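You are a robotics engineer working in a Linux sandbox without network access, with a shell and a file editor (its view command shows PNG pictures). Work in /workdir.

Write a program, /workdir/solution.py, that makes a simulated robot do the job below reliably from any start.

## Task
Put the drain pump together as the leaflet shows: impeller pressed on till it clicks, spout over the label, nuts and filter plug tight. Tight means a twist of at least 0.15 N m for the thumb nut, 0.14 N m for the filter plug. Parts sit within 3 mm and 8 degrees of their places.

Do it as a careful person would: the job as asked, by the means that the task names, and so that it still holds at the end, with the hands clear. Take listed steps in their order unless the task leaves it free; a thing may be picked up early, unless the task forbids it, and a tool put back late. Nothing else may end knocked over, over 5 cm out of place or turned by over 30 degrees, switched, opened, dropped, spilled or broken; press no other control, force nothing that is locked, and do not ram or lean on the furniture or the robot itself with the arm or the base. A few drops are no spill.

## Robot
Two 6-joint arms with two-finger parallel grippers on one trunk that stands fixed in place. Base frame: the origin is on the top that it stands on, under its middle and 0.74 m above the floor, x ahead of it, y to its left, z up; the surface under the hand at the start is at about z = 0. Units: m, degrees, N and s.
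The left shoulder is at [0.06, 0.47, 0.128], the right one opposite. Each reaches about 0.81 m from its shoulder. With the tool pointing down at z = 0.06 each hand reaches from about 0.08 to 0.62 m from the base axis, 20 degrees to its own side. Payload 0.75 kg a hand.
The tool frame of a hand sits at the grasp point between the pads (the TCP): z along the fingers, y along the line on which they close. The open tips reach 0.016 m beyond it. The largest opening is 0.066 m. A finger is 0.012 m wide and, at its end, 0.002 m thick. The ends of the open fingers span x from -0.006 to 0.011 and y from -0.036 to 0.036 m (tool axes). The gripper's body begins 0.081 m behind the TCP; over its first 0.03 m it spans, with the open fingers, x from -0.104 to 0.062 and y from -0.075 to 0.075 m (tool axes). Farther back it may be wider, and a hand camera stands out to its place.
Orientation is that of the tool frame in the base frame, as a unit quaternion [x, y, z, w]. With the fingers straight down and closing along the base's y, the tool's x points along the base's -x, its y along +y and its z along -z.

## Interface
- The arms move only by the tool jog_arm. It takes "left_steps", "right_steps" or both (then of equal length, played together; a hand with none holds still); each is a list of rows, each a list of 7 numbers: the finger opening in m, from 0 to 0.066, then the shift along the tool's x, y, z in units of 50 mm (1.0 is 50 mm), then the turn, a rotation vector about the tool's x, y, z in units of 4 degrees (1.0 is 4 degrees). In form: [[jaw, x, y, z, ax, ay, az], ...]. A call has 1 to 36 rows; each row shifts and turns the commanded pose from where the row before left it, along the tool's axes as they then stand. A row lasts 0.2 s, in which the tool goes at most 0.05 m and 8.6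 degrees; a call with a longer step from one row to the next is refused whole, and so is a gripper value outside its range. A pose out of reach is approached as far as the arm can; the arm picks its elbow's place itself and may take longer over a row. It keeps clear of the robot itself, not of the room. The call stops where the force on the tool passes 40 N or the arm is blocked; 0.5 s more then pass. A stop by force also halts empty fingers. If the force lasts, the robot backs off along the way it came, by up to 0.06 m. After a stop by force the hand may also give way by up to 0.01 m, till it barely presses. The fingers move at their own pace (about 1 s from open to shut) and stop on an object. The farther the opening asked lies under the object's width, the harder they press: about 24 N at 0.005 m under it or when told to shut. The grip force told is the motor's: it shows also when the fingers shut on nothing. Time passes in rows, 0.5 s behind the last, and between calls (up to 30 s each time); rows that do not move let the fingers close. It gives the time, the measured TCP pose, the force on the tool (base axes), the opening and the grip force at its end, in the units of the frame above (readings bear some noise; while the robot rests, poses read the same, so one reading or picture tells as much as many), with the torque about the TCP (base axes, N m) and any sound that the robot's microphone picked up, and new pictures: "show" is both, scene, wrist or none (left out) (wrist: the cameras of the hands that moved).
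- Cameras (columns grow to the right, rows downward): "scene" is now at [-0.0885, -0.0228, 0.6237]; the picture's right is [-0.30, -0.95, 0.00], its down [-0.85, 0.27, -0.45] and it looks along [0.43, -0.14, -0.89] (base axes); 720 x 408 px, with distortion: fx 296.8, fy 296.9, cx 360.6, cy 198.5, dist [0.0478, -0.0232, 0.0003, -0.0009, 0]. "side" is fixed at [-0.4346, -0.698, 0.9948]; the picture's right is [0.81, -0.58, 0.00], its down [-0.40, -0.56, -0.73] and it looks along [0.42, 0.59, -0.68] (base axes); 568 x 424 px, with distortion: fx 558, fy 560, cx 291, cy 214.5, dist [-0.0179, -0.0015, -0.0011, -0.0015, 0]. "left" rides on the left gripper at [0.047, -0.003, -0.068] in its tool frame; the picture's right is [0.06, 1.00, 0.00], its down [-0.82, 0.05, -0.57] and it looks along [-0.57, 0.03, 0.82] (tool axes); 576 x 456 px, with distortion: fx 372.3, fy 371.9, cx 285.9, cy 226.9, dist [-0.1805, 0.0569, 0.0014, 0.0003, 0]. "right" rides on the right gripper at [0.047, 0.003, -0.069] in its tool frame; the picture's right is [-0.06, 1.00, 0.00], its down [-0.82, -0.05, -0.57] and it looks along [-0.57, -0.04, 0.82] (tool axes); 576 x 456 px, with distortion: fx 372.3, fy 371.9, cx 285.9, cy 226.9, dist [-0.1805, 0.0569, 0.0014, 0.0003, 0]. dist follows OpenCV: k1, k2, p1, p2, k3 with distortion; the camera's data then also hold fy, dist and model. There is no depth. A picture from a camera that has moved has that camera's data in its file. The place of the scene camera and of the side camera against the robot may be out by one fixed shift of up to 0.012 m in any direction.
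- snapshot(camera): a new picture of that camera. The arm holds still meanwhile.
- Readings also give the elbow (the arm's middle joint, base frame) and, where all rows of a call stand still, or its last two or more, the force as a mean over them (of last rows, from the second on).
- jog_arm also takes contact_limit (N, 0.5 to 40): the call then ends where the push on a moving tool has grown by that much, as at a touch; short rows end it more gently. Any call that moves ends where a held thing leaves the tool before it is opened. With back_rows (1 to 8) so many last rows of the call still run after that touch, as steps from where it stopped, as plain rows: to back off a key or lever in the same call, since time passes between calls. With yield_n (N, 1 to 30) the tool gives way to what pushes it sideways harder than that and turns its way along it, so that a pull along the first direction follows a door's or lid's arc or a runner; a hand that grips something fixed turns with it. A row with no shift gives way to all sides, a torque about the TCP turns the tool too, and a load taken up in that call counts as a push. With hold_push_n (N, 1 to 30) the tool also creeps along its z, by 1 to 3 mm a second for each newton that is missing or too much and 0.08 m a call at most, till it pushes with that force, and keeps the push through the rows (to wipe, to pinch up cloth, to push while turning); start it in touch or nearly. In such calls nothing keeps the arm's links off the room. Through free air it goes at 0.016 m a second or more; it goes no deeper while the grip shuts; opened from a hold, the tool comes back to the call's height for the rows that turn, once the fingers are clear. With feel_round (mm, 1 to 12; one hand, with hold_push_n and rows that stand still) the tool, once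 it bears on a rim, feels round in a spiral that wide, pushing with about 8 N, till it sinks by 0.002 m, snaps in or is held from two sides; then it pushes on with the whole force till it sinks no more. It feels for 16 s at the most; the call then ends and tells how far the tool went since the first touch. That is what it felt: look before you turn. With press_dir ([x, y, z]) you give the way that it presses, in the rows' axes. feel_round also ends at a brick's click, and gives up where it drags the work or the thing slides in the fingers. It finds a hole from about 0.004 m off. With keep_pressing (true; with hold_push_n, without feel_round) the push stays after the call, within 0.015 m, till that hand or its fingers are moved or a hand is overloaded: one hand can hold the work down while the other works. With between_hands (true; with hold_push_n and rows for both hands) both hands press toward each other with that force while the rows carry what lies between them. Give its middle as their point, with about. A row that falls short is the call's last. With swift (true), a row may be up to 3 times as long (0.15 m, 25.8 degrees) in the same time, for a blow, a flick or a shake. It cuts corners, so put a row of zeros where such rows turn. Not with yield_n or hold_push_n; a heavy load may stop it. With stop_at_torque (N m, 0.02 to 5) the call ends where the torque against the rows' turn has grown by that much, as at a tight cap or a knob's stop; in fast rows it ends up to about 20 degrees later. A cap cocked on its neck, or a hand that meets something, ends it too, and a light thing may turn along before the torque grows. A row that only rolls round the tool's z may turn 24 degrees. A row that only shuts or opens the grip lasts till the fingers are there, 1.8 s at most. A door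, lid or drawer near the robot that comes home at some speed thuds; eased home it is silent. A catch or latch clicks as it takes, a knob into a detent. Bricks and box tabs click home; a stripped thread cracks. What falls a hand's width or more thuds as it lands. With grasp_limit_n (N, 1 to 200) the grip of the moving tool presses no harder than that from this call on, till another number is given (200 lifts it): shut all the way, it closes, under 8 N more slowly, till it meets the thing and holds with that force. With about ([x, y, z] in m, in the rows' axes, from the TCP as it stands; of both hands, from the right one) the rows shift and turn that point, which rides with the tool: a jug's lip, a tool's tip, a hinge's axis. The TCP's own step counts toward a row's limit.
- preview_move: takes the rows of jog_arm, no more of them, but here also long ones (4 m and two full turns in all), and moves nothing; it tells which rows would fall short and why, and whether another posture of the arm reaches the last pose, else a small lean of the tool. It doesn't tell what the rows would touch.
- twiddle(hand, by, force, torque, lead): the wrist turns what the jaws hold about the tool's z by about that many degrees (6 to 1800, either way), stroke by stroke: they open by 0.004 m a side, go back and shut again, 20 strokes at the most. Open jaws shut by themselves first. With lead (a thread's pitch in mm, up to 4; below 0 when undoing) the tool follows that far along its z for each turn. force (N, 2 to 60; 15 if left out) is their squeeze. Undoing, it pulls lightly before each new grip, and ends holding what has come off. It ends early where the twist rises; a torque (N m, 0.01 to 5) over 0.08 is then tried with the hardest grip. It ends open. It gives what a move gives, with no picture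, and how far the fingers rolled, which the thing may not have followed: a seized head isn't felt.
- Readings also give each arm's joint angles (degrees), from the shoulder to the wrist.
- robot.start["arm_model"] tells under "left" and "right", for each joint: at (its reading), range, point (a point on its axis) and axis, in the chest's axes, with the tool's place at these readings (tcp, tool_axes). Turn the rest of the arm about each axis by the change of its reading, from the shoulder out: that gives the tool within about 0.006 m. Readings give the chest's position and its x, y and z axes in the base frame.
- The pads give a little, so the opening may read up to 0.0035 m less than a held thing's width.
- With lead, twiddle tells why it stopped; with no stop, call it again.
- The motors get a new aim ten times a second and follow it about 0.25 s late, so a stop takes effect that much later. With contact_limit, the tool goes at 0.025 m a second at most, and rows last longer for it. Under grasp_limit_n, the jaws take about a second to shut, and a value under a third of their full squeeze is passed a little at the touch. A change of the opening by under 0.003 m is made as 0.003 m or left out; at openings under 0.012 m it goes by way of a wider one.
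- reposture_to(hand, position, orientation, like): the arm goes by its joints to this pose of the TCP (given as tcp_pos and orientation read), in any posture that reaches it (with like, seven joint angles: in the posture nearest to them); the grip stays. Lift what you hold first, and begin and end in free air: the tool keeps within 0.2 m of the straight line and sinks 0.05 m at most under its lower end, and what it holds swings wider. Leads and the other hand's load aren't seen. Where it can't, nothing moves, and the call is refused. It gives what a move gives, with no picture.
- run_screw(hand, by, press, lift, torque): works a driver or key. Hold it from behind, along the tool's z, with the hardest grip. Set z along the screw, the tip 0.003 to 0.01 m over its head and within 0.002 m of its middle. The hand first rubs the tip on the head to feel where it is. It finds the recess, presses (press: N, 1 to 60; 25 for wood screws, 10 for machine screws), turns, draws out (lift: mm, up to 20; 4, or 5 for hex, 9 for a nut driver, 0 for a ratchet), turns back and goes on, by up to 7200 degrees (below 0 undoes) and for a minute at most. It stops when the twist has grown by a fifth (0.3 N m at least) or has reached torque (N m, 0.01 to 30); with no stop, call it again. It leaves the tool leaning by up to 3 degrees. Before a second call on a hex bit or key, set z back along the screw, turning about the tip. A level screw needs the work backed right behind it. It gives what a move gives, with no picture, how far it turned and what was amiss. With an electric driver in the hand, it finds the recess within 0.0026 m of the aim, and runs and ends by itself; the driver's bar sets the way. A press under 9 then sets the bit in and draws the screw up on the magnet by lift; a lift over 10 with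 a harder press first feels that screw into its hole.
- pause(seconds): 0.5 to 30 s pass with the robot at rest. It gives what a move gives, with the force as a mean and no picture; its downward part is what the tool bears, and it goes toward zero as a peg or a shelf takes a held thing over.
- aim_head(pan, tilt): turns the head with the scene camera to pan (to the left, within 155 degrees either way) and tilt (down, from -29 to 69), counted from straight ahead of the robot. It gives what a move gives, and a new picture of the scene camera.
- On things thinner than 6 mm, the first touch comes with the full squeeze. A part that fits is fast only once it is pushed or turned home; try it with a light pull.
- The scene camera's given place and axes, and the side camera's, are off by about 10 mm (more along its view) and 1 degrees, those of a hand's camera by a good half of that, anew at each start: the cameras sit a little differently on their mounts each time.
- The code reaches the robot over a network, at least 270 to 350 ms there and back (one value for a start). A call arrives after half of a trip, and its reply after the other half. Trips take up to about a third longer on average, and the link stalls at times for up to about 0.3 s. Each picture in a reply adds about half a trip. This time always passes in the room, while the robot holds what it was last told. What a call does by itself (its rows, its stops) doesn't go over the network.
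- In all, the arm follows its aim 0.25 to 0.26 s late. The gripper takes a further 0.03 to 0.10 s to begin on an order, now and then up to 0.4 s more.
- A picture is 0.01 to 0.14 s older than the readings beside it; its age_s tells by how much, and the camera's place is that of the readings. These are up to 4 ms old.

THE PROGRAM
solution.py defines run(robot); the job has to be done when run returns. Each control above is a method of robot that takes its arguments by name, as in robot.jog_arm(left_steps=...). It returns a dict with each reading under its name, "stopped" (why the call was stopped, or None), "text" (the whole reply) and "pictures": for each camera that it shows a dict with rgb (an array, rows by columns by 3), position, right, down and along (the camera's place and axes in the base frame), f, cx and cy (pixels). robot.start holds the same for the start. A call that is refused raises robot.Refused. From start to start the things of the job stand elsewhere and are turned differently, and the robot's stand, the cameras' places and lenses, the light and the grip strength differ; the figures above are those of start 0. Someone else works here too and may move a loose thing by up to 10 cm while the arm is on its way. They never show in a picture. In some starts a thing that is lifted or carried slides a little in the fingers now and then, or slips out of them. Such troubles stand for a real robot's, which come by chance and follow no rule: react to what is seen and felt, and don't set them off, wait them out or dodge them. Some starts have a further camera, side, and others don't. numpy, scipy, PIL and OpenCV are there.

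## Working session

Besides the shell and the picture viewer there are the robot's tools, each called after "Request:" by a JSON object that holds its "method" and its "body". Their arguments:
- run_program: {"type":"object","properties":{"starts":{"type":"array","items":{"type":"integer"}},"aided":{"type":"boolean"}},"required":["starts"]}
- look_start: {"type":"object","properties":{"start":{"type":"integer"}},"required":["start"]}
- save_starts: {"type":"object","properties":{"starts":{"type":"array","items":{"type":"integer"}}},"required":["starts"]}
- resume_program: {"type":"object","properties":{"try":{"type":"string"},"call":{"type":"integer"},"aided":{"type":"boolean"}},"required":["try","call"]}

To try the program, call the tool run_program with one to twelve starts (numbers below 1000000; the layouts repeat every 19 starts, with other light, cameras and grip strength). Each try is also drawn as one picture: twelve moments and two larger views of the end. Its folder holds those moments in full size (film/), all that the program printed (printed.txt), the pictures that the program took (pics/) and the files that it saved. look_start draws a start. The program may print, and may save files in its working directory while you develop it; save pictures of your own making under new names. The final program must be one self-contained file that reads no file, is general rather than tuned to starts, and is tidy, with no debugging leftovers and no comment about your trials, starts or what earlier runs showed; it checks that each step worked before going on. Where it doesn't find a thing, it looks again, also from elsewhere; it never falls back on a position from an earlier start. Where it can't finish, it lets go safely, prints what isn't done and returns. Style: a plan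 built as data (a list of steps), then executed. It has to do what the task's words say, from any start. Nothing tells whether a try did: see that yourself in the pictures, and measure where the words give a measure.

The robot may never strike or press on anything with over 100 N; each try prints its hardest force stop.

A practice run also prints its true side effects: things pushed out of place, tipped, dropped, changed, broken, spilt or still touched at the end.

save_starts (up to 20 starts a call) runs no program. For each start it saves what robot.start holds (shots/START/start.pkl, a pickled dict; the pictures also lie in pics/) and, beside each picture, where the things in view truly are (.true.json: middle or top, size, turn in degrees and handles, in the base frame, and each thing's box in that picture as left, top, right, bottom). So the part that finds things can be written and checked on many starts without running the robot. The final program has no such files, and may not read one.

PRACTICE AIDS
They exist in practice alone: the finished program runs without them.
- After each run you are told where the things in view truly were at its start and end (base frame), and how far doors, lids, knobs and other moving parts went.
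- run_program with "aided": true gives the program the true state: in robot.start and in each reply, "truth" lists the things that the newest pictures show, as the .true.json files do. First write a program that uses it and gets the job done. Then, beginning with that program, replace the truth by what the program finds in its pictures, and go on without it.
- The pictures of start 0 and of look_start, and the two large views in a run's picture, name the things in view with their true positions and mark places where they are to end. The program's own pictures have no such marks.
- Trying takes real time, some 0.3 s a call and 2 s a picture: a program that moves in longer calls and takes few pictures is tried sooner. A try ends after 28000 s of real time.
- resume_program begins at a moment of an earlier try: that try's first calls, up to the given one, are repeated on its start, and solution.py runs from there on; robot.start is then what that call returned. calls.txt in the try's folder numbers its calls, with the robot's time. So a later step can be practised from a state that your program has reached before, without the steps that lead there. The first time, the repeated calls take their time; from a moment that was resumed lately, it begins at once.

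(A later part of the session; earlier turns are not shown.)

Request:
{"method": "run_program", "body": {"starts": [21,27,28,30,35,37,41,42], "aided": true}}

```text
start 21: the program ran to its end; ended at 789 s after 424 calls; force stops 0; side effects: none; picture: runs/041_start21/film.png
truly, at the start (base frame, m): pump motor middle [0.13, 0.036, 0.044], turned -94.0 degrees; rotor middle [0.18, 0.2, 0.041], turned -90.0 degrees; bearing plate middle [0.08, 0.31, 0.018], turned -90.0 degrees; shaft seal middle [0.08, 0.25, 0.016], turned -90.0 degrees; gasket ring middle [0.18, 0.295, 0.022], turned -90.0 degrees; pump housing middle [0.186, -0.224, 0.044], turned -97.0 degrees; impeller middle [0.08, 0.19, 0.018], turned -90.0 degrees; thumb nut middle [0.087, -0.192, 0.019], turned -7.0 degrees; thumb nut middle [0.08, -0.246, 0.019], turned -7.0 degrees; filter plug middle [0.1, -0.128, 0.036], turned -7.0 degrees; pump leaflet middle [0.367, 0.316, 0.133], turned -96.0 degrees; rotor board middle [0.13, 0.25, 0.012], turned -90.0 degrees; housing board middle [0.143, -0.189, 0.021], turned -97.0 degrees
truly, at the end (base frame, m): pump motor middle [0.13, 0.036, 0.044], turned -94.0 degrees; rotor middle [0.18, 0.2, 0.041], turned -90.0 degrees; bearing plate middle [0.09, 0.311, 0.018], turned -68.0 degrees; shaft seal middle [0.077, 0.25, 0.016], turned -90.0 degrees; gasket ring middle [0.18, 0.295, 0.022], turned -90.0 degrees; pump housing middle [0.192, -0.197, 0.044], turned -91.0 degrees; impeller middle [0.08, 0.19, 0.018], turned -90.0 degrees; thumb nut middle [0.087, -0.191, 0.019], turned -7.0 degrees; thumb nut middle [0.095, -0.243, 0.019], turned -70.0 degrees; filter plug middle [0.1, -0.127, 0.036], turned -7.0 degrees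; rotor board middle [0.13, 0.25, 0.012], turned -90.0 degrees; pump leaflet middle [0.367, 0.316, 0.133], turned -96.0 degrees; housing board middle [0.143, -0.188, 0.021], turned -97.0 degrees; scrap tray middle [0.01, -0.38, -0.16], turned -90.0 degrees

start 27: the program ran to its end; ended at 1042 s after 568 calls; force stops 0; side effects: none; picture: runs/041_start27/film.png
truly, at the start (base frame, m): pump motor middle [0.258, 0.023, 0.044], turned -80.0 degrees; rotor middle [0.328, 0.197, 0.041], turned -87.0 degrees; bearing plate middle [0.222, 0.301, 0.018], turned -87.0 degrees; shaft seal middle [0.225, 0.241, 0.016], turned -87.0 degrees; gasket ring middle [0.322, 0.292, 0.022], turned -87.0 degrees; pump housing middle [0.341, -0.217, 0.044], turned -86.0 degrees; impeller middle [0.228, 0.181, 0.018], turned -87.0 degrees; thumb nut middle [0.238, -0.204, 0.019], turned 4.0 degrees; thumb nut middle [0.241, -0.259, 0.019], turned 4.0 degrees; filter plug middle [0.238, -0.139, 0.036], turned 4.0 degrees; pump leaflet middle [0.5, 0.397, 0.133], turned -89.0 degrees; rotor board middle [0.275, 0.244, 0.012], turned -87.0 degrees; housing board middle [0.292, -0.19, 0.021], turned -86.0 degrees
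truly, at the end (base frame, m): pump motor middle [0.258, 0.023, 0.044], turned -80.0 degrees; rotor middle [0.328, 0.197, 0.041], turned -87.0 degrees; bearing plate middle [0.222, 0.301, 0.018], turned -87.0 degrees; shaft seal middle [0.226, 0.241, 0.016], turned -87.0 degrees; gasket ring middle [0.323, 0.292, 0.022], turned -87.0 degrees; pump housing middle [0.341, -0.217, 0.044], turned -86.0 degrees; impeller middle [0.217, 0.181, 0.018], turned 44.0 degrees; thumb nut middle [0.277, 0.225, 0.019], turned 157.0 degrees; thumb nut middle [0.255, -0.253, 0.019], turned 159.0 degrees; filter plug middle [0.238, -0.139, 0.036], turned 4.0 degrees; rotor board middle [0.276, 0.244, 0.012], turned -87.0 degrees; housing board middle [0.292, -0.19, 0.021], turned -86.0 degrees; pump leaflet middle [0.5, 0.397, 0.133], turned -89.0 degrees
pick: the left arm cannot reach a pose

start 28: the program ran to its end; ended at 3596 s after 1499 calls; force stops 0; side effects: none; picture: runs/041_start28/film.png
truly, at the start (base frame, m): pump motor middle [0.134, 0.025, 0.044], turned -106.0 degrees; rotor middle [0.18, 0.2, 0.041], turned -90.0 degrees; bearing plate middle [0.08, 0.31, 0.018], turned -90.0 degrees; shaft seal middle [0.08, 0.25, 0.016], turned -90.0 degrees; gasket ring middle [0.18, 0.295, 0.022], turned -90.0 degrees; pump housing middle [0.177, -0.22, 0.044], turned -90.0 degrees; impeller middle [0.08, 0.19, 0.018], turned -90.0 degrees; thumb nut middle [0.075, -0.2, 0.019], turned 0.0 degrees; thumb nut middle [0.075, -0.255, 0.019], turned 0.0 degrees; filter plug middle [0.08, -0.135, 0.036], turned 0.0 degrees; pump leaflet middle [0.365, 0.345, 0.133], turned -86.0 degrees; rotor board middle [0.13, 0.25, 0.012], turned -90.0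 degrees; housing board middle [0.13, -0.19, 0.021], turned -90.0 degrees
truly, at the end (base frame, m): pump motor middle [0.134, 0.025, 0.044], turned -106.0 degrees; rotor middle [0.18, 0.2, 0.041], turned -90.0 degrees; bearing plate middle [0.08, 0.31, 0.018], turned -90.0 degrees; shaft seal middle [0.08, 0.25, 0.016], turned -90.0 degrees; gasket ring middle [0.18, 0.295, 0.022], turned -90.0 degrees; pump housing middle [0.177, -0.22, 0.044], turned -90.0 degrees; impeller middle [0.08, 0.19, 0.018], turned -90.0 degrees; thumb nut middle [0.075, -0.2, 0.019], turned 0.0 degrees; thumb nut middle [0.09, -0.251, 0.019], turned -68.0 degrees; filter plug middle [0.347, 0.106, 0.019], turned 74.0 degrees; pump leaflet middle [0.365, 0.345, 0.133], turned -86.0 degrees; rotor board middle [0.13, 0.25, 0.012], turned -90.0 degrees; housing board middle [0.13, -0.19, 0.021], turned -90.0 degrees
pick: the filter plug is out of sight
pick: the filter plug is out of sight
pick: the filter plug is out of sight
pick: the filter plug is out of sight
pick: the filter plug is not where it was
pick: the left arm has fallen short of a pose
pick: the right arm has fallen short of a pose
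pick: the right arm has fallen short of a pose

start 30: the program ran to its end; ended at 956 s after 520 calls; force stops 0; side effects: none; picture: runs/041_start30/film.png
truly, at the start (base frame, m): pump motor middle [0.14, 0.019, 0.044], turned -100.0 degrees; rotor middle [0.18, 0.2, 0.041], turned -90.0 degrees; bearing plate middle [0.08, 0.31, 0.018], turned -90.0 degrees; shaft seal middle [0.08, 0.25, 0.016], turned -90.0 degrees; gasket ring middle [0.18, 0.295, 0.022], turned -90.0 degrees; pump housing middle [0.177, -0.22, 0.044], turned -90.0 degrees; impeller middle [0.08, 0.19, 0.018], turned -90.0 degrees; thumb nut middle [0.075, -0.2, 0.019], turned 0.0 degrees; thumb nut middle [0.075, -0.255, 0.019], turned 0.0 degrees; filter plug middle [0.08, -0.135, 0.036], turned 0.0 degrees; pump leaflet middle [0.395, 0.349, 0.133], turned -90.0 degrees; rotor board middle [0.13, 0.25, 0.012], turned -90.0 degrees; housing board middle [0.13, -0.19, 0.021], turned -90.0 degrees
truly, at the end (base frame, m): pump motor middle [0.14, 0.019, 0.044], turned -100.0 degrees; rotor middle [0.18, 0.2, 0.041], turned -90.0 degrees; bearing plate middle [0.08, 0.31, 0.018], turned -90.0 degrees; shaft seal middle [0.08, 0.25, 0.016], turned -90.0 degrees; gasket ring middle [0.132, 0.23, 0.014], turned 36.0 degrees; pump housing middle [0.177, -0.224, 0.044], turned -89.0 degrees; impeller middle [0.08, 0.19, 0.018], turned -90.0 degrees; thumb nut middle [0.067, -0.197, 0.019], turned -172.0 degrees; thumb nut middle [0.075, -0.261, 0.019], turned 1.0 degrees; filter plug middle [0.149, -0.133, 0.032], turned 101.0 degrees; rotor board middle [0.13, 0.25, 0.012], turned -90.0 degrees; pump leaflet middle [0.395, 0.349, 0.133], turned -90.0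 degrees; housing board middle [0.129, -0.196, 0.021], turned -89.0 degrees

start 35: the program ran to its end; ended at 541 s after 277 calls; force stops 0; side effects: none; picture: runs/041_start35/film.png
truly, at the start (base frame, m): pump motor middle [0.195, -0.018, 0.044], turned -83.0 degrees; rotor middle [0.218, 0.139, 0.041], turned -92.0 degrees; bearing plate middle [0.122, 0.253, 0.018], turned -92.0 degrees; shaft seal middle [0.12, 0.193, 0.016], turned -92.0 degrees; gasket ring middle [0.222, 0.234, 0.022], turned -92.0 degrees; pump housing middle [0.227, -0.27, 0.044], turned -90.0 degrees; impeller middle [0.118, 0.133, 0.018], turned -92.0 degrees; thumb nut middle [0.125, -0.25, 0.019], turned 0.0 degrees; thumb nut middle [0.125, -0.305, 0.019], turned 0.0 degrees; filter plug middle [0.13, -0.185, 0.036], turned 0.0 degrees; pump leaflet middle [0.391, 0.33, 0.133], turned -88.0 degrees; rotor board middle [0.17, 0.191, 0.012], turned -92.0 degrees; housing board middle [0.18, -0.24, 0.021], turned -90.0 degrees
truly, at the end (base frame, m): pump motor middle [0.195, -0.018, 0.044], turned -83.0 degrees; rotor middle [0.218, 0.139, 0.041], turned -92.0 degrees; bearing plate middle [0.122, 0.253, 0.018], turned -92.0 degrees; shaft seal middle [0.12, 0.193, 0.016], turned -92.0 degrees; gasket ring middle [0.222, 0.234, 0.022], turned -92.0 degrees; pump housing middle [0.227, -0.27, 0.044], turned -90.0 degrees; impeller middle [0.118, 0.133, 0.018], turned -92.0 degrees; thumb nut middle [0.125, -0.25, 0.019], turned 0.0 degrees; thumb nut middle [0.142, -0.299, 0.019], turned -23.0 degrees; filter plug middle [0.092, -0.016, 0.019], turned 87.0 degrees; pump leaflet middle [0.391, 0.33, 0.133], turned -88.0 degrees; rotor board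 middle [0.17, 0.191, 0.012], turned -92.0 degrees; housing board middle [0.18, -0.24, 0.021], turned -90.0 degrees
pick: the right arm has fallen short of a pose
pick: the right arm has fallen short of a pose
pick: the right arm has fallen short of a pose
pick: the right arm has fallen short of a pose
pick: the right arm has fallen short of a pose
pick: the right arm has fallen short of a pose
pick: the right arm has fallen short of a pose
pick: the right arm has fallen short of a pose

start 37: the program ran to its end; ended at 1246 s after 543 calls; force stops 0; side effects: none; picture: runs/041_start37/film.png
truly, at the start (base frame, m): pump motor middle [0.142, 0.051, 0.044], turned -89.0 degrees; rotor middle [0.174, 0.198, 0.041], turned -93.0 degrees; bearing plate middle [0.079, 0.312, 0.018], turned -93.0 degrees; shaft seal middle [0.076, 0.252, 0.016], turned -93.0 degrees; gasket ring middle [0.178, 0.293, 0.022], turned -93.0 degrees; pump housing middle [0.187, -0.223, 0.044], turned -100.0 degrees; impeller middle [0.073, 0.192, 0.018], turned -93.0 degrees; thumb nut middle [0.09, -0.185, 0.019], turned -10.0 degrees; thumb nut middle [0.08, -0.239, 0.019], turned -10.0 degrees; filter plug middle [0.107, -0.122, 0.036], turned -10.0 degrees; pump leaflet middle [0.348, 0.345, 0.133], turned -89.0 degrees; housing board middle [0.146, -0.185, 0.021], turned -100.0 degrees; rotor board middle [0.126, 0.25, 0.012], turned -93.0 degrees
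truly, at the end (base frame, m): pump motor middle [0.142, 0.051, 0.044], turned -89.0 degrees; rotor middle [0.174, 0.198, 0.041], turned -93.0 degrees; bearing plate middle [0.079, 0.312, 0.018], turned -93.0 degrees; shaft seal middle [0.076, 0.252, 0.016], turned -93.0 degrees; gasket ring middle [0.178, 0.293, 0.022], turned -93.0 degrees; pump housing middle [0.187, -0.223, 0.044], turned -100.0 degrees; impeller middle [0.073, 0.192, 0.018], turned -93.0 degrees; thumb nut middle [0.329, 0.021, 0.008], turned -99.0 degrees; thumb nut middle [0.08, -0.239, 0.019], turned -10.0 degrees; filter plug middle [0.106, -0.123, 0.036], turned -9.0 degrees; rotor board middle [0.126, 0.25, 0.012], turned -93.0 degrees; housing board middle [0.146, -0.185, 0.021], turned -100.0 degrees; pump leaflet middle [0.348, 0.345, 0.133], turned -89.0 degrees
pick: the left arm has fallen short of a pose
pick: the right nut is not where it was
pick: the right arm has fallen short of a pose
pick: the right arm has fallen short of a pose
pick: the left arm has fallen short of a pose
pick: the left arm has fallen short of a pose
pick: the right nut is not where it was
pick: the left arm has fallen short of a pose

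start 41: the program ran to its end; ended at 657 s after 301 calls; force stops 0; side effects: none; picture: runs/041_start41/film.png
truly, at the start (base frame, m): pump motor middle [0.241, 0.032, 0.044], turned -70.0 degrees; rotor middle [0.33, 0.2, 0.041], turned -90.0 degrees; bearing plate middle [0.23, 0.31, 0.018], turned -90.0 degrees; shaft seal middle [0.23, 0.25, 0.016], turned -90.0 degrees; gasket ring middle [0.33, 0.295, 0.022], turned -90.0 degrees; pump housing middle [0.339, -0.22, 0.044], turned -90.0 degrees; impeller middle [0.23, 0.19, 0.018], turned -90.0 degrees; thumb nut middle [0.237, -0.2, 0.019], turned 0.0 degrees; thumb nut middle [0.237, -0.255, 0.019], turned 0.0 degrees; filter plug middle [0.242, -0.135, 0.036], turned 0.0 degrees; housing board middle [0.292, -0.19, 0.021], turned -90.0 degrees; rotor board middle [0.28, 0.25, 0.012], turned -90.0 degrees; pump leaflet middle [0.496, 0.403, 0.133], turned -90.0 degrees
truly, at the end (base frame, m): pump motor middle [0.241, 0.032, 0.044], turned -70.0 degrees; rotor middle [0.33, 0.2, 0.041], turned -90.0 degrees; bearing plate middle [0.23, 0.31, 0.018], turned -90.0 degrees; shaft seal middle [0.23, 0.25, 0.016], turned -90.0 degrees; gasket ring middle [0.33, 0.295, 0.022], turned -90.0 degrees; pump housing middle [0.339, -0.22, 0.044], turned -90.0 degrees; impeller middle [0.23, 0.19, 0.018], turned -90.0 degrees; thumb nut middle [0.254, -0.211, 0.019], turned 24.0 degrees; thumb nut middle [0.237, -0.255, 0.019], turned 0.0 degrees; filter plug middle [0.364, 0.128, 0.022], turned -153.0 degrees; rotor board middle [0.28, 0.25, 0.012], turned -90.0 degrees; housing board middle [0.292, -0.19, 0.021], turned -90.0 degrees; pump leaflet middle [0.496, 0.403, 0.133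], turned -90.0 degrees
pick: the left arm cannot reach a pose
pick: the left arm cannot reach a pose
pick: the left arm cannot reach a pose
pick: the left arm cannot reach a pose
pick: the left arm cannot reach a pose
pick: the left arm cannot reach a pose
pick: the left arm cannot reach a pose
pick: the left arm cannot reach a pose

start 42: the program ran to its end; ended at 1069 s after 532 calls; force stops 1, the hardest at 58 N; side effects: none; picture: runs/041_start42/film.png
truly, at the start (base frame, m): pump motor middle [0.194, 0.039, 0.044], turned -72.0 degrees; rotor middle [0.28, 0.2, 0.041], turned -90.0 degrees; bearing plate middle [0.18, 0.31, 0.018], turned -90.0 degrees; shaft seal middle [0.18, 0.25, 0.016], turned -90.0 degrees; gasket ring middle [0.28, 0.295, 0.022], turned -90.0 degrees; pump housing middle [0.281, -0.215, 0.044], turned -91.0 degrees; impeller middle [0.18, 0.19, 0.018], turned -90.0 degrees; thumb nut middle [0.18, -0.193, 0.019], turned -1.0 degrees; thumb nut middle [0.179, -0.248, 0.019], turned -1.0 degrees; filter plug middle [0.186, -0.128, 0.036], turned -1.0 degrees; pump leaflet middle [0.464, 0.383, 0.133], turned -91.0 degrees; housing board middle [0.235, -0.184, 0.021], turned -91.0 degrees; rotor board middle [0.23, 0.25, 0.012], turned -90.0 degrees
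truly, at the end (base frame, m): 
pick: the left nut is not where it was
pick: the left nut is not where it was
pick: the left nut is not where it was
pick: the left nut is not where it was
pick: stopped in row 5 (left hand): the force on the tool passed its limit at 58 N (the readings are from after the stop); the commanded pose is now the measured one
pick: the left nut is not where it was
pick: the left nut is not where it was
pick: the left nut is not where it was
```

```bash
cd /workdir && for s in 21 27 30 35 41; do echo "== $s"; grep -E "DROP|RESULT|TROUBLE|identify|stance|set down|\] grip|row" runs/041_start$s/log.txt | cut -c1-210 | head -40; done
```

```text
== 21
[23] stance 0 of 609 cost 0.00 crowding 0 at [  89.11 -249.89   30.68] z [ 0.  0. -1.] x [-0.99  0.11  0.  ]
[39] grip 23.80 29.60 [ 3.97  1.21 18.15]
[49] DROP right nut from [122.73 -54.41 101.47] [([87.0, -192.0, 19.0], 0), ([165.0, -67.0, 8.0], 180)]
[68] identify right nut [167.25 -70.7    7.49] [165.25 -70.7    5.49] [168.   -69.26   6.21] tilt 178.01 score 0.58
[69] stance 0 of 594 cost 30.22 crowding 0 at [166.91 -75.8   18.4 ] z [ 0.03  0.19 -0.98] x [0.16 0.97 0.19]
[87] grip 23.80 30.00 [6.39 0.4  4.75]
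[93] stance 0 of 348 cost 14.38 crowding 0 at [  91.02 -245.77   35.87] z [ 0.83  0.   -0.56] x [-0.56  0.   -0.83]
[100] set down right nut [  90.26 -242.11   28.69] tilt 115.10
[116] identify right nut [  92.56 -244.39   12.01] [  90.56 -246.39   20.01] [  89.9  -246.86   20.67] tilt 90.07 score 0.67
[117] stance 0 of 258 cost 18.28 crowding 0 at [  97.63 -246.02   29.65] z [-0.16 -0.02 -0.99] x [-0.98 -0.11  0.16]
[133] grip 22.10 30.20 [14.26  0.75 10.66]
[139] stance 0 of 348 cost 3.14 crowding 0 at [  95.16 -245.9    32.21] z [ 0.83  0.   -0.56] x [-0.56  0.   -0.83]
[146] set down right nut [  97.35 -247.95   14.2 ] tilt 24.41
[162] identify right nut [  92.51 -248.31   18.5 ] [  92.51 -248.31   18.5 ] [  92.21 -248.88   18.27] tilt 1.40 score 0.65
[163] stance 0 of 609 cost 0.00 crowding 0 at [  95.98 -249.34   30.47] z [ 0.  0. -1.] x [-0.99  0.12  0.  ]
[179] grip 22.40 30.30 [ 4.29 -0.12 18.86]
[185] RESULT right nut True [([87.0, -191.0, 19.0], 0), ([88.0, -246.0, 50.0], 0)] 289 s
[187] stance 0 of 348 cost 0.02 crowding 0 at [ 103.19 -246.42   29.7 ] z [ 0.  0. -1.] x [-1.  0.  0.]
[194] set down right nut [  98.04 -245.7    10.84] tilt 0.23
[199] stance 0 of 607 cost 0.00 crowding 0 at [ 203.96 -228.1    75.86] z [ 0.  0. -1.] x [-0.99  0.12  0.  ]
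[219] grip 40.10 29.20 [ 3.31  0.31 64.04]
[229] DROP housing from [166.23 -81.97 133.44] [([172.0, -69.0, 41.0], 8)]
[248] identify housing [185.96 -74.21  42.61] [185.96 -74.21  42.61] [186.23 -74.4   41.78] tilt 7.47 score 0.72
[249] stance 0 of 570 cost 10.24 crowding 0 at [187.16 -66.31  74.7 ] z [-0.01 -0.13 -0.99] x [-0.11 -0.99  0.13]
[271] grip 39.40 30.20 [ 4.13  0.88 64.76]
[277] stance 0 of 348 cost 0.03 crowding 0 at [ 209.99 -197.29   74.01] z [ 0.  0. -1.] x [-1.  0.  0.]
[284] set down housing [ 204.94 -197.04   10.68] tilt 0.55
[289] stance 0 of 607 cost 0.00 crowding 0 at [ 204.6  -201.03   75.73] z [ 0.  0. -1.] x [0.18 0.98 0.  ]
[307] grip 40.10 29.60 [ 4.36 -0.1  63.5 ]
[313] RESULT housing True [([204.0, -185.0, 77.0], 0)] 447 s
[315] stance 0 of 348 cost 0.01 crowding 0 at [ 210.92 -196.49   72.48] z [ 0.  0. -1.] x [-1.  0.  0.]
[322] set down housing [ 206.94 -198.94   11.57] tilt 0.77
[345] stance 3 of 609 cost 0.52 crowding 1 at [ 84.64 307.86  33.15] z [ 0.  0. -1.] x [-0.87  0.5   0.  ]
[361] grip 20.10 30.30 [ 3.44  0.72 21.55]
[371] DROP bearing plate from [133.35 253.69 101.4 ] [([108.0, 254.0, 18.0], 0)]
[390] identify bearing plate [109.42 254.66  17.42] [107.42 254.66  17.42] [109.77 254.5   17.1 ] tilt 0.92 score 0.78
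[391] stance 0 of 609 cost 0.00 crowding 1 at [113.57 254.53  32.8 ] z [ 0.  0. -1.] x [-1.   -0.01  0.  ]
[409] grip 19.40 30.20 [ 3.62 -0.67 21.25]
[415] RESULT bearing plate True [([108.0, 255.0, 51.0], 0)] 68 s
[417] stance 0 of 348 cost 0.06 crowding 0 at [ 93.71 310.48  32.52] z [ 0.  0. -1.] x [-1.  0.  0.]
== 27
[23] stance 0 of 609 cost 0.00 crowding 0 at [ 247.66 -261.11   30.64] z [ 0.  0. -1.] x [-1.   -0.07  0.  ]
[39] grip 23.90 33.00 [ 4.1   0.32 19.43]
[49] DROP right nut from [265.56 -65.95 100.6 ] []
[68] identify right nut [294.16 -78.34   9.32] [294.16 -78.34   5.32] [294.16 -78.59   8.02] tilt 176.70 score 0.55
[69] stance 0 of 576 cost 28.90 crowding 1.15 at [293.89 -73.41  17.79] z [ 0.01 -0.1  -1.  ] x [ 0.05 -0.99  0.1 ]
[85] grip 22.30 32.50 [5.97 0.74 2.95]
[91] stance 0 of 348 cost 14.18 crowding 0 at [ 245.68 -254.41   34.32] z [ 0.83  0.   -0.56] x [-0.56  0.   -0.83]
[98] set down right nut [ 251.55 -253.51   27.24] tilt 114.20
[114] identify right nut [ 227.12 -252.2    18.49] [ 227.12 -252.2    18.49] [ 227.04 -252.55   17.94] tilt 4.82 score 0.70
[115] stance 0 of 609 cost 0.00 crowding 0 at [ 230.83 -252.28   30.14] z [ 0.  0. -1.] x [-1.   -0.07  0.  ]
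[129] grip 22.30 33.40 [ 4.06 -0.29 19.47]
[135] RESULT right nut True [([238.0, -204.0, 19.0], 0), ([224.0, -252.0, 50.0], 0)] 192 s
[137] stance 0 of 348 cost 0.03 crowding 0 at [ 262.39 -254.79   30.44] z [ 0.  0. -1.] x [-1.  0.  0.]
[144] set down right nut [ 258.29 -253.83   10.46] tilt 0.30
[149] stance 0 of 609 cost 0.00 crowding 1 at [ 244.3  -205.36   30.49] z [ 0.  0. -1.] x [-1.   -0.07  0.  ]
[163] grip 23.90 33.00 [ 4.14  0.47 18.76]
[169] stance 0 of 348 cost 0.02 crowding 0 at [157.34   0.06  18.79] z [ 0.  0. -1.] x [-1.  0.  0.]
[176] set down left nut [152.99  -0.73  -0.08] tilt 0.28
[196] stance 0 of 609 cost 0.00 crowding 0 at [154.96   0.    19.6 ] z [ 0.  0. -1.] x [-1.   -0.05  0.  ]
[222] grip 23.90 33.20 [ 3.65 -0.44 19.25]
[232] DROP left nut from [237.79  56.48 126.11] [([112.0, 51.0, 8.0], 180), ([255.0, -253.0, 19.0], 0)]
[251] identify left nut [114.26  50.77   7.52] [112.26  50.77   5.52] [112.98  48.73   7.95] tilt 176.22 score 0.61
[253] stance 2 of 576 cost 27.01 crowding 0 at [114.52  37.04  16.67] z [-0.08  0.53 -0.84] x [-0.08  0.84  0.54]
[253] TROUBLE pick the left arm cannot reach a pose
[263] stance 3 of 564 cost 26.82 crowding 0 at [113.58  61.17  15.81] z [-0.05 -0.64 -0.77] x [-0.02 -0.77  0.64]
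[277] grip 22.30 33.00 [10.07  0.72  7.47]
[283] stance 0 of 348 cost 11.48 crowding 0 at [313.22 293.37  35.82] z [ 0.79  0.   -0.62] x [-0.62  0.   -0.79]
[290] set down left nut [318.44 293.32  27.28] tilt 91.02
[306] identify left nut [330.97 285.31  11.48] [322.97 295.31  23.48] [326.3  294.8   25.42] tilt 79.43 score 0.53
[307] stance 6 of 258 cost 20.96 crowding 1 at [327.02 294.81  41.94] z [-0.13 -0.   -0.99] x [ 0.99  0.01 -0.13]
[321] grip 22.00 32.90 [-5.39  0.21 18.63]
[327] stance 0 of 348 cost 4.22 crowding 0 at [205.55 176.65  30.93] z [ 0.64  0.37 -0.67] x [0.58 0.33 0.74]
[334] set down left nut [214.88 177.11  24.16] tilt 23.26
[350] identify left nut [217.51 175.41  18.51] [217.51 179.41  28.51] [215.81 179.78  30.9 ] tilt 13.08 score 0.60
[351] stance 0 of 552 cost 10.05 crowding 0 at [210.67 175.87  41.92] z [ 0.18  0.14 -0.97] x [0.78 0.59 0.23]
[365] grip 22.90 33.00 [ 3.84  0.38 18.72]
[371] stance 0 of 348 cost 0.03 crowding 0 at [260.91 184.9   29.79] z [ 0.  0. -1.] x [-1.  0.  0.]
[378] set down left nut [258.61 182.85  16.36] tilt 0.59
[394] identify left nut [257.61 184.    25.61] [257.61 180.    19.61] [257.82 182.22  20.79] tilt 28.70 score 0.71
[395] stance 0 of 546 cost 9.54 crowding 1 at [267.   181.62  29.67] z [-0.48  0.03 -0.88] x [-0.88  0.06  0.48]
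== 30
[23] stance 0 of 609 cost 0.79 crowding 0 at [  71.37 -197.02   30.68] z [ 0.  0. -1.] x [-0.7  -0.72  0.  ]
[39] grip 24.00 27.90 [ 4.51 -0.03 19.53]
[49] DROP right nut from [121.08 -34.36 124.17] [([66.0, -67.0, 8.0], 180), ([75.0, -255.0, 19.0], 0)]
[68] identify right nut [116.6   79.73  71.51] [122.6   87.73  71.51] [108.41  85.37  74.13] tilt 52.40 score 0.27
[85] identify right nut [ 58.31 -64.79   7.47] [ 58.31 -66.79   5.47] [ 58.7  -66.52   6.58] tilt 179.01 score 0.58
[87] stance 3 of 594 cost 30.93 crowding 0 at [ 58.73 -65.    20.16] z [-0.01  0.14 -0.99] x [ 0.03 -0.99 -0.14]
[103] grip 22.20 28.10 [ 1.89 -0.11  4.76]
[110] stance 2 of 348 cost 16.61 crowding 0 at [  74.78 -208.78   33.65] z [ 0.83  0.   -0.56] x [-0.56  0.   -0.83]
[117] set down right nut [  78.58 -206.47   28.8 ] tilt 135.25
[133] identify right nut [  87.62 -206.34   18.49] [  89.62 -206.34   14.49] [  89.32 -204.85   17.01] tilt 177.84 score 0.56
[134] stance 0 of 594 cost 29.15 crowding 1 at [  90.71 -196.94   28.58] z [-0.05 -0.27 -0.96] x [-0.17 -0.95  0.27]
[148] grip 23.30 28.30 [7.7  0.25 4.73]
[154] stance 0 of 348 cost 13.22 crowding 0 at [  76.94 -209.32   35.48] z [ 0.83  0.   -0.56] x [-0.56  0.   -0.83]
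[161] set down right nut [  78.19 -213.46   25.4 ] tilt 105.52
[177] identify right nut [  84.77 -210.01   16.83] [  82.77 -212.01   18.83] [  82.06 -211.55   20.76] tilt 89.73 score 0.63
[178] stance 0 of 258 cost 18.30 crowding 0 at [  89.79 -211.6    29.78] z [-0.15  0.   -0.99] x [-0.99  0.01  0.15]
[192] grip 22.20 28.00 [13.87 -0.06 10.88]
[198] stance 0 of 348 cost 3.12 crowding 0 at [  78.51 -208.92   32.66] z [ 0.83  0.   -0.56] x [-0.56  0.   -0.83]
[205] set down right nut [  81.07 -210.75   14.02] tilt 25.18
[221] identify right nut [  75.29 -209.64   18.47] [  75.29 -209.64   18.47] [  76.15 -210.28   18.5 ] tilt 1.24 score 0.65
[222] stance 0 of 609 cost 0.26 crowding 0 at [  79.83 -211.24   30.7 ] z [ 0.  0. -1.] x [-0.97  0.25  0.  ]
[236] grip 23.80 28.30 [ 3.55  0.77 18.87]
[242] RESULT right nut True [([82.0, -213.0, 51.0], 1), ([75.0, -255.0, 19.0], 0)] 457 s
[244] stance 0 of 348 cost 0.53 crowding 0 at [  65.37 -186.11   29.4 ] z [ 0.  0. -1.] x [-0.5  -0.87  0.  ]
[251] set down right nut [  63.07 -189.62   10.79] tilt 0.42
[256] stance 0 of 609 cost 0.00 crowding 0 at [  77.63 -133.28   59.95] z [ 0.  0. -1.] x [-1.   -0.01  0.  ]
[278] grip 42.70 27.90 [ 3.54  0.76 45.15]
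[288] DROP filter plug from [ 97.09 -81.89 115.19] [([112.0, -69.0, 19.0], 72)]
[307] identify filter plug [101.79 -66.88  19.04] [101.79 -66.88  19.04] [102.51 -68.12  19.52] tilt 72.09 score 0.55
[308] stance 0 of 282 cost 23.27 crowding 24.07 at [ 98.46 -73.55  36.7 ] z [ 0.03  0.32 -0.95] x [-0.99  0.12  0.02]
[338] grip 42.50 27.70 [-27.92   3.17  21.65]
[344] stance 0 of 348 cost 2.01 crowding 0 at [ 152.05 -129.     50.49] z [-0.83  0.   -0.56] x [-0.56  0.    0.83]
[351] set down filter plug [ 149.28 -137.36   14.96] tilt 15.06
[356] stance 0 of 609 cost 0.00 crowding 0 at [ 153.32 -135.42   56.64] z [ 0.  0. -1.] x [-1.   -0.01  0.  ]
[378] grip 42.00 27.60 [ 3.91  0.24 44.39]
[384] RESULT filter plug True [([155.0, -140.0, 64.0], 0)] 212 s
[386] stance 0 of 348 cost 0.01 crowding 0 at [ 147.22 -130.19   55.32] z [ 0.  0. -1.] x [-1.  0.  0.]
[393] set down filter plug [ 143.8  -130.25   10.79] tilt 0.10
[413] stance 0 of 609 cost 0.00 crowding 0 at [180.93 328.12  35.09] z [ 0.  0. -1.] x [-1.  0.  0.]
[429] grip 6.80 21.40 [  3.63 -31.45  17.35]
== 35
[23] stance 0 of 609 cost 0.00 crowding 0 at [ 128.84 -308.33   30.71] z [ 0.  0. -1.] x [-1.    0.01  0.  ]
[41] grip 23.80 33.00 [ 4.38 -0.36 19.65]
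[51] DROP right nut from [ 177.82 -150.17  115.41] [([125.0, -250.0, 19.0], 0), ([186.0, -147.0, 19.0], 0)]
[70] identify right nut [ 187.69 -151.49   18.49] [ 187.69 -151.49   18.49] [ 188.06 -151.33   18.61] tilt 0.60 score 0.72
[71] stance 0 of 609 cost 0.00 crowding 0 at [ 191.86 -151.41   30.81] z [ 0.  0. -1.] x [-1.    0.02  0.  ]
[87] grip 22.40 33.30 [ 3.49  0.23 17.71]
[93] RESULT right nut True [([125.0, -250.0, 19.0], 0), ([186.0, -148.0, 50.0], 1)] 92 s
[95] stance 0 of 348 cost 0.02 crowding 0 at [ 142.45 -303.     28.94] z [ 0.  0. -1.] x [-1.  0.  0.]
[102] set down right nut [ 140.15 -302.16   11.61] tilt 0.21
[107] stance 0 of 609 cost 0.00 crowding 0 at [ 135.09 -187.73   58.55] z [ 0.  0. -1.] x [-1.    0.02  0.  ]
[123] grip 42.50 33.10 [ 3.79  0.08 45.71]
[133] DROP filter plug from [ 160.87 -122.95  122.98] [([92.0, -16.0, 19.0], 72)]
[152] TROUBLE pick the right arm has fallen short of a pose
[171] TROUBLE pick the right arm has fallen short of a pose
[190] TROUBLE pick the right arm has fallen short of a pose
[200] TROUBLE pick the right arm has fallen short of a pose
[219] TROUBLE pick the right arm has fallen short of a pose
[238] TROUBLE pick the right arm has fallen short of a pose
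[257] TROUBLE pick the right arm has fallen short of a pose
[276] TROUBLE pick the right arm has fallen short of a pose
[277] RESULT filter plug False [([92.0, -16.0, 19.0], 72)] 362 s
== 41
[23] stance 0 of 609 cost 0.79 crowding 0 at [ 245.06 -203.93   30.7 ] z [ 0.  0. -1.] x [-0.72 -0.69  0.  ]
[41] grip 23.80 29.00 [ 3.8  -0.08 17.95]
[51] DROP right nut from [ 253.2  -131.8   116.08] [([266.0, -56.0, 8.0], 0), ([237.0, -255.0, 19.0], 0)]
[70] identify right nut [274.72 -63.09   7.48] [274.72 -63.09   7.48] [274.5  -63.8    7.84] tilt 0.53 score 0.71
[71] stance 0 of 609 cost 1.83 crowding 1 at [273.6  -60.11  20.04] z [ 0.  0. -1.] x [ 0.24 -0.97  0.  ]
[85] grip 22.30 29.10 [ 3.56 -0.12 19.56]
[91] RESULT right nut True [([266.0, -56.0, 39.0], 0), ([237.0, -255.0, 19.0], 0)] 69 s
[93] stance 0 of 348 cost 0.03 crowding 0 at [ 260.22 -216.76   31.11] z [ 0.  0. -1.] x [-1.  0.  0.]
[100] set down right nut [ 258.2  -217.6    11.81] tilt 0.28
[105] stance 0 of 609 cost 0.00 crowding 0 at [ 252.61 -141.12   58.99] z [ 0.  0. -1.] x [-1.    0.02  0.  ]
[119] grip 42.60 29.40 [ 3.39  0.87 45.1 ]
[129] DROP filter plug from [252.29  14.39 160.13] [([364.0, 128.0, 22.0], 90)]
[164] identify filter plug [ 222.49 -108.7    24.39] [ 220.49 -112.7    18.39] [ 212.7  -121.16   18.45] tilt 58.87 score 0.26
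[219] identify filter plug [198.37  53.97  30.13] [192.37  61.97  24.13] [196.74  72.04   2.14] tilt 97.94 score 0.30
[227] identify filter plug [ 213.47 -105.5    29.48] [ 213.47 -105.5    29.48] [ 218.95 -105.07   18.95] tilt 111.40 score 0.32
[243] identify filter plug [380.08 123.5   13.07] [374.08 121.5   21.07] [372.63 122.18  20.35] tilt 90.06 score 0.61
[244] stance 19 of 258 cost 18.68 crowding 0 at [377.6  107.21  26.83] z [ 0.07  0.54 -0.84] x [-0.54  0.72  0.43]
[244] TROUBLE pick the left arm cannot reach a pose
[252] stance 22 of 258 cost 18.76 crowding 0 at [376.44 106.22  28.14] z [ 0.09  0.51 -0.86] x [-0.53  0.75  0.39]
[252] TROUBLE pick the left arm cannot reach a pose
[260] stance 21 of 258 cost 18.76 crowding 0 at [376.54 106.26  27.92] z [ 0.09  0.51 -0.86] x [-0.54  0.75  0.39]
[260] TROUBLE pick the left arm cannot reach a pose
[268] stance 22 of 258 cost 18.76 crowding 0 at [376.61 106.32  27.75] z [ 0.09  0.51 -0.86] x [-0.54  0.75  0.39]
[268] TROUBLE pick the left arm cannot reach a pose
[276] stance 22 of 258 cost 18.76 crowding 0 at [376.62 106.26  27.64] z [ 0.09  0.51 -0.86] x [-0.54  0.75  0.39]
[276] TROUBLE pick the left arm cannot reach a pose
[284] stance 21 of 258 cost 18.76 crowding 0 at [376.55 106.21  27.57] z [ 0.09  0.51 -0.86] x [-0.54  0.75  0.39]
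[284] TROUBLE pick the left arm cannot reach a pose
[292] stance 22 of 258 cost 18.76 crowding 0 at [376.58 106.25  27.54] z [ 0.09  0.51 -0.86] x [-0.54  0.75  0.39]
[292] TROUBLE pick the left arm cannot reach a pose
[300] stance 22 of 258 cost 18.76 crowding 0 at [376.46 106.29  27.47] z [ 0.09  0.51 -0.86] x [-0.54  0.75  0.39]
[300] TROUBLE pick the left arm cannot reach a pose
[301] RESULT filter plug False [([364.0, 128.0, 22.0], 90)] 643 s
```

```bash
cd /workdir && for s in 42 37 28; do echo "== $s"; grep -E "DROP|RESULT|TROUBLE|identify|stance|set down|\] grip|row" runs/041_start$s/log.txt | cut -c1-190 | awk '/DROP/{n++} {a[NR]=$0; if(/DROP/) l=NR} END{for(i=l;i<=NR&&i<l+22;i++) print a[i]}'; done; python3 - <<'EOF'
import pickle
for s,ns in ((35,(151,)),(37,None)):
    calls=pickle.load(open(f'/workdir/runs/041_start{s}/rec.pkl','rb'))[1];c=0
    for i,(n,k,x) in enumerate(calls):
        if n=='jog_arm' and not isinstance(x,str) and 'out of reach' in x['text'] and c<2:
            c+=1;print(s,i,len(k.get('right_steps',k.get('left_steps'))),[l for l in x['text'].splitlines() if 'reach' in l],x['right_tcp_pos'],x['right_joint angles'],x['left_tcp_pos'],x['left_joint angles']);print('   prev',calls[i-1][0],calls[i-1][2]['text'][:300])
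    print([x['text'][:500] for n,k,x in calls if n=='preview_move' and 'every row' not in x['text']][:1])
print(pickle.load(open(f'/workdir/runs/041_start35/rec.pkl','rb'))[0]['arm_model']['right']['range'])
EOF
```

```text
== 42
[248] DROP left nut from [226.38  48.42 125.19] []
[269] identify left nut [179.81 315.4   16.39] [177.81 315.4   16.39] [179.98 313.38  15.18] tilt 173.60 score 0.51
[270] stance 0 of 558 cost 30.51 crowding 16.58 at [181.22 308.76  28.21] z [-0.01  0.04 -1.  ] x [-0.26  0.97  0.05]
[276] TROUBLE pick the left nut is not where it was
[295] identify left nut [181.48 310.28  11.69] [179.48 312.28  13.69] [182.62 312.58  17.12] tilt 162.83 score 0.31
[307] identify left nut [179.77 191.01  14.  ] [179.77 193.01  14.  ] [179.33 191.85  15.29] tilt 97.47 score 0.32
[323] identify left nut [183.5  314.77  11.44] [179.5  314.77  15.44] [181.8  312.58  17.35] tilt 163.13 score 0.40
[324] stance 0 of 570 cost 27.24 crowding 13 at [191.01 310.41  28.54] z [-0.32  0.08 -0.94] x [-0.92  0.22  0.33]
[327] TROUBLE pick the left nut is not where it was
[346] identify left nut [181.69 311.67  19.06] [177.69 311.67  19.06] [182.26 312.37  17.63] tilt 166.37 score 0.43
[347] stance 0 of 552 cost 27.14 crowding 13 at [192.34 312.21  28.27] z [-0.38  0.01 -0.92] x [-0.92  0.01  0.38]
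[353] TROUBLE pick the left nut is not where it was
[372] identify left nut [182.18 311.04  15.34] [180.18 313.04  15.34] [182.23 313.75  18.59] tilt 167.44 score 0.46
[373] stance 0 of 564 cost 29.51 crowding 4 at [184.07 308.23  31.42] z [-0.03  0.09 -1.  ] x [-0.32  0.94  0.09]
[376] TROUBLE pick the left nut is not where it was
[395] identify left nut [273.05 323.35  22.34] [271.05 321.35  18.34] [271.7  313.26  15.85] tilt 148.10 score 0.37
[407] identify left nut [179.83 198.15  21.6 ] [179.83 196.15  19.6 ] [179.73 191.56  17.06] tilt 97.67 score 0.33
[423] identify left nut [253.06 307.65  15.02] [259.06 309.65  13.02] [256.41 305.43  11.68] tilt 59.87 score 0.39
[424] stance 0 of 276 cost 19.69 crowding 15.46 at [254.13 306.44  28.4 ] z [ 0.05 -0.02 -1.  ] x [ 0.91 -0.4   0.05]
[432] stopped in row 5 (left hand): the force on the tool passed its limit at 58 N (the readings are from after the stop); the commanded pose is now the measured one
[433] TROUBLE pick stopped in row 5 (left hand): the force on the tool passed its limit at 58 N (the readings are from after the stop); the commanded pose is now the measured one
[452] identify left nut [182.11 308.4   11.24] [182.11 312.4   13.24] [183.42 309.68  12.54] tilt 17.48 score 0.40
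== 37
[51] DROP right nut from [110.52 -94.83 107.95] [([329.0, 21.0, 8.0], 180), ([80.0, -239.0, 19.0], 0)]
[75] identify right nut [ 76.89 -66.22  -1.83] [ 80.89 -68.22   4.17] [ 72.14 -63.47   8.45] tilt 114.51 score 0.38
[99] identify right nut [ 87.05 -66.9    4.74] [ 87.05 -68.9    4.74] [ 88.24 -68.37   1.84] tilt 66.07 score 0.32
[115] identify right nut [180.45  39.57  15.72] [182.45  29.57  39.72] [180.14  25.26  34.6 ] tilt 21.17 score 0.21
[132] identify right nut [ 47.78 -96.38   6.32] [ 51.78 -92.38   6.32] [ 49.29 -85.21   5.09] tilt 123.85 score 0.28
[152] identify right nut [  27.19 -218.53    3.11] [  31.19 -214.53    5.11] [  28.29 -208.96    4.99] tilt 129.30 score 0.30
[164] identify right nut [113.85 -28.12  16.39] [115.85 -32.12  14.39] [114.85 -31.93  12.96] tilt 117.74 score 0.34
[194] TROUBLE pick the left arm has fallen short of a pose
[228] identify right nut [94.15 -5.28 64.66] [94.15  4.72 62.66] [93.53 15.21 72.29] tilt 101.77 score 0.37
[245] identify right nut [ 79.44 -66.15  -1.72] [ 83.44 -66.15   0.28] [ 75.09 -63.82   8.28] tilt 114.03 score 0.38
[251] stance 8 of 282 cost 27.65 crowding 10.13 at [ 79.68 -61.97  22.07] z [-0.31 -0.02 -0.95] x [-0.02 -1.    0.03]
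[254] TROUBLE pick the right nut is not where it was
[277] identify right nut [  46.71 -107.95    6.48] [  50.71 -107.95    6.48] [  49.49 -100.36    5.22] tilt 128.37 score 0.29
[289] identify right nut [  39.87 -139.44   10.35] [  41.87 -137.44   12.35] [  43.77 -133.2     4.83] tilt 129.20 score 0.25
[309] identify right nut [180.81  35.57   9.28] [174.81  37.57   3.28] [179.23  33.06   8.36] tilt 45.98 score 0.22
[321] identify right nut [113.   111.65  69.37] [101.   131.65  83.37] [112.72 108.07  66.48] tilt 120.19 score 0.36
[333] TROUBLE pick the right arm has fallen short of a pose
[356] identify right nut [  46.91 -112.02    3.62] [  50.91 -112.02    3.62] [  49.72 -102.33    4.32] tilt 128.45 score 0.29
[368] identify right nut [  41.62 -141.03    3.74] [  45.62 -139.03    5.74] [  42.89 -138.3     5.28] tilt 129.44 score 0.30
[388] identify right nut [177.92  30.77  13.37] [173.92  34.77   5.37] [177.79  28.91  13.22] tilt 96.49 score 0.13
[400] identify right nut [113.61 111.65  69.14] [ 99.61 133.65  81.14] [111.79 111.48  65.27] tilt 119.69 score 0.43
[401] stance 8 of 282 cost 22.21 crowding 4 at [108.17 106.62  73.44] z [ 0.35  0.59 -0.73] x [ 0.03 -0.79 -0.62]
== 28
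[138] DROP filter plug from [123.4   22.15 159.39] [([347.0, 106.0, 19.0], 72)]
[157] identify filter plug [134.32 -30.46  29.73] [136.32 -32.46  27.73] [132.74 -30.44  25.24] tilt 89.26 score 0.25
[175] identify filter plug [ 40.86 -90.86  31.36] [  44.86 -100.86   21.36] [  50.53 -106.01   13.2 ] tilt 61.01 score 0.35
[199] identify filter plug [ 45.94 -98.36  21.35] [ 45.94 -98.36  21.35] [  45.42 -105.09   -3.44] tilt 24.22 score 0.18
[224] identify filter plug [  62.94 -107.14   20.22] [  46.94 -103.14   18.22] [  40.66 -105.42    6.03] tilt 110.26 score 0.25
[236] identify filter plug [ 202.32 -253.6    26.37] [ 206.32 -259.6    20.37] [ 192.89 -262.13   21.38] tilt 75.53 score 0.28
[279] identify filter plug [106.07  93.06  25.13] [102.07  97.06  23.13] [107.99  89.61  18.08] tilt 77.93 score 0.30
[291] identify filter plug [ 59.6  169.37  29.71] [ 45.6  171.37  13.71] [ 48.25 177.36   3.61] tilt 87.58 score 0.21
[307] identify filter plug [89.81 45.7  18.54] [83.81 45.7  10.54] [87.41 38.05 22.74] tilt 112.08 score 0.29
[319] identify filter plug [ 40.15 224.43  28.66] [ 40.15 210.43  28.66] [ 48.55 199.19  18.12] tilt 71.78 score 0.25
[343] identify filter plug [107.47  91.85  28.25] [105.47  95.85  26.25] [101.96  90.5   23.21] tilt 114.77 score 0.24
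[359] identify filter plug [132.71 -46.08  93.92] [126.71 -44.08 109.92] [112.5  -49.8  102.43] tilt 118.86 score 0.34
[380] identify filter plug [172.82 293.59  64.21] [174.82 303.59  40.21] [175.45 302.43  19.2 ] tilt 41.48 score 0.33
[404] identify filter plug [ 45.57 176.43  23.05] [ 43.57 176.43  21.05] [ 43.95 179.86  16.48] tilt 55.08 score 0.24
[404] TROUBLE pick the filter plug is out of sight
[438] identify filter plug [ 53.83 -97.12  43.26] [  49.83 -105.12   27.26] [  49.03 -122.87   16.46] tilt 72.05 score 0.22
[454] identify filter plug [  46.1  -168.6    21.82] [  46.1  -168.6    21.82] [  49.16 -164.05   17.3 ] tilt 69.17 score 0.23
[468] identify filter plug [ 46.41 -88.73  38.46] [  50.41 -106.73   30.46] [  58.88 -107.39   13.15] tilt 62.01 score 0.37
[488] identify filter plug [143.38 -33.06  19.58] [143.38 -33.06  19.58] [151.3  -30.87  -2.42] tilt 114.70 score 0.29
[509] identify filter plug [  50.4  -105.18   27.09] [  50.4  -107.18   25.09] [  42.63 -107.91   14.46] tilt 55.93 score 0.27
[572] identify filter plug [ 63.27 167.95  27.41] [ 47.27 169.95  13.41] [ 43.23 180.22  16.78] tilt 57.89 score 0.27
[593] identify filter plug [112.24 103.04  30.19] [112.24 103.04  30.19] [111.38  93.75  17.52] tilt 78.53 score 0.18
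35 150 26 ["right hand out of reach, approached as far as the arm can: row 25 (row 25: the arm would meet the robot's body; short by 0.009 m and 0.0 degrees)"] [0.0678, 0.0237, 0.0962] [88.5, 29.2, 0.0, 73.3, 1.5, 76.8, 148.8] [0.2294, 0.3382, 0.2234] [38.0, -28.3, 0.0, 117.8, -0.1, 89.3, 37.8]
   prev preview_move every row is in reach
35 169 26 ["right hand out of reach, approached as far as the arm can: row 25 (row 25: the arm would meet the robot's body; short by 0.01 m and 0.0 degrees)"] [0.0673, 0.0256, 0.0949] [88.6, 29.7, 0.0, 72.8, 1.4, 76.8, 149.0] [0.2294, 0.3382, 0.2234] [38.0, -28.3, 0.0, 117.8, -0.1, 89.3, 37.8]
   prev preview_move every row is in reach
["right hand would fall short: row 7 (row 7: the arm would meet the robot's body; short by 0.009 m and 1.0 degrees; no clear posture reaches the last pose from here; it does with the tool turned by [-10.0, 11.0, 1.0] degrees about the base axes)"]
37 192 11 ["left hand out of reach, approached as far as the arm can: row 10 (row 10: the arm would meet the robot's body; short by 0.004 m and 0.0 degrees)"] [0.232, -0.3431, 0.2197] [37.3, -27.8, 0.0, 118.2, -0.9, 89.4, 39.0] [0.0391, 0.3081, 0.071] [96.7, -31.1, 0.0, 150.0, 0.7, 59.8, 93.6]
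   prev preview_move every row is in reach
37 331 28 ["right hand out of reach, approached as far as the arm can: row 27 (row 27: the arm would meet the robot's body; short by 0.009 m and 0.0 degrees)"] [0.0898, -0.3173, 0.0609] [79.7, -30.8, 0.0, 152.0, -0.7, 58.4, -38.8] [0.2328, 0.3385, 0.2242] [36.8, -27.7, 0.0, 117.2, 0.5, 89.4, 34.0]
   prev preview_move every row is in reach
["right hand would fall short: row 10 (row 10: the arm would meet the robot's body; short by 0.004 m and 0.0 degrees; no clear posture reaches the last pose from here; it does with the tool turned by [0.0, 15.0, 0.0] degrees about the base axes)"]
[[-175.0, 175.0], [-104.0, 70.0], [0.0, 0.0], [2.0, 178.0], [-175.0, 175.0], [-105.0, 126.0], [-175.0, 175.0]]
```

```bash
cd /workdir && python3 - <<'EOF'
import glob,json,numpy as np
seen={}
for f in sorted(glob.glob('shots/*/pics/*scene.true.json')+glob.glob('shots/*/*scene.true.json')):
    T=json.load(open(f));T=T if isinstance(T,list) else T.get('things',T)
    d={t['name']:t for t in T}
    if 'pump leaflet' in d and 'rotor board' in d:
        L,B=d['pump leaflet'],d['rotor board'];a=np.radians(B['yaw']+90);R=np.array([[np.cos(a),np.sin(a)],[-np.sin(a),np.cos(a)]])
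        seen[tuple((1000*R@(np.array(L['centre'][:2])-B['centre'][:2])).round())+(L['yaw']-B['yaw'],)]=L
print(sorted(seen));print(L)
EOF
```

```text
[(np.float64(216.0), np.float64(147.0), 4.0), (np.float64(216.0), np.float64(153.0), 0.0), (np.float64(217.0), np.float64(106.0), 4.0), (np.float64(223.0), np.float64(109.0), 1.0), (np.float64(224.0), np.float64(151.0), 1.0), (np.float64(227.0), np.float64(88.0), 4.0), (np.float64(227.0), np.float64(140.0), 0.0), (np.float64(230.0), np.float64(73.0), 1.0), (np.float64(233.0), np.float64(141.0), -2.0), (np.float64(234.0), np.float64(86.0), -3.0), (np.float64(234.0), np.float64(133.0), -1.0), (np.float64(235.0), np.float64(95.0), 4.0), (np.float64(236.0), np.float64(109.0), 6.0), (np.float64(237.0), np.float64(66.0), -6.0), (np.float64(239.0), np.float64(140.0), -6.0), (np.float64(251.0), np.float64(119.0), -2.0), (np.float64(256.0), np.float64(105.0), -1.0), (np.float64(257.0), np.float64(86.0), -3.0), (np.float64(265.0), np.float64(99.0), 0.0)]
{'name': 'pump leaflet', 'centre': [0.365, 0.345, 0.133], 'size': [0.42, 0.193, 0.265], 'yaw': -86.0, 'tilt': 0, 'foot_top_z': [0.0, 0.265], 'box': [-19, 21, 278, 194]}
```

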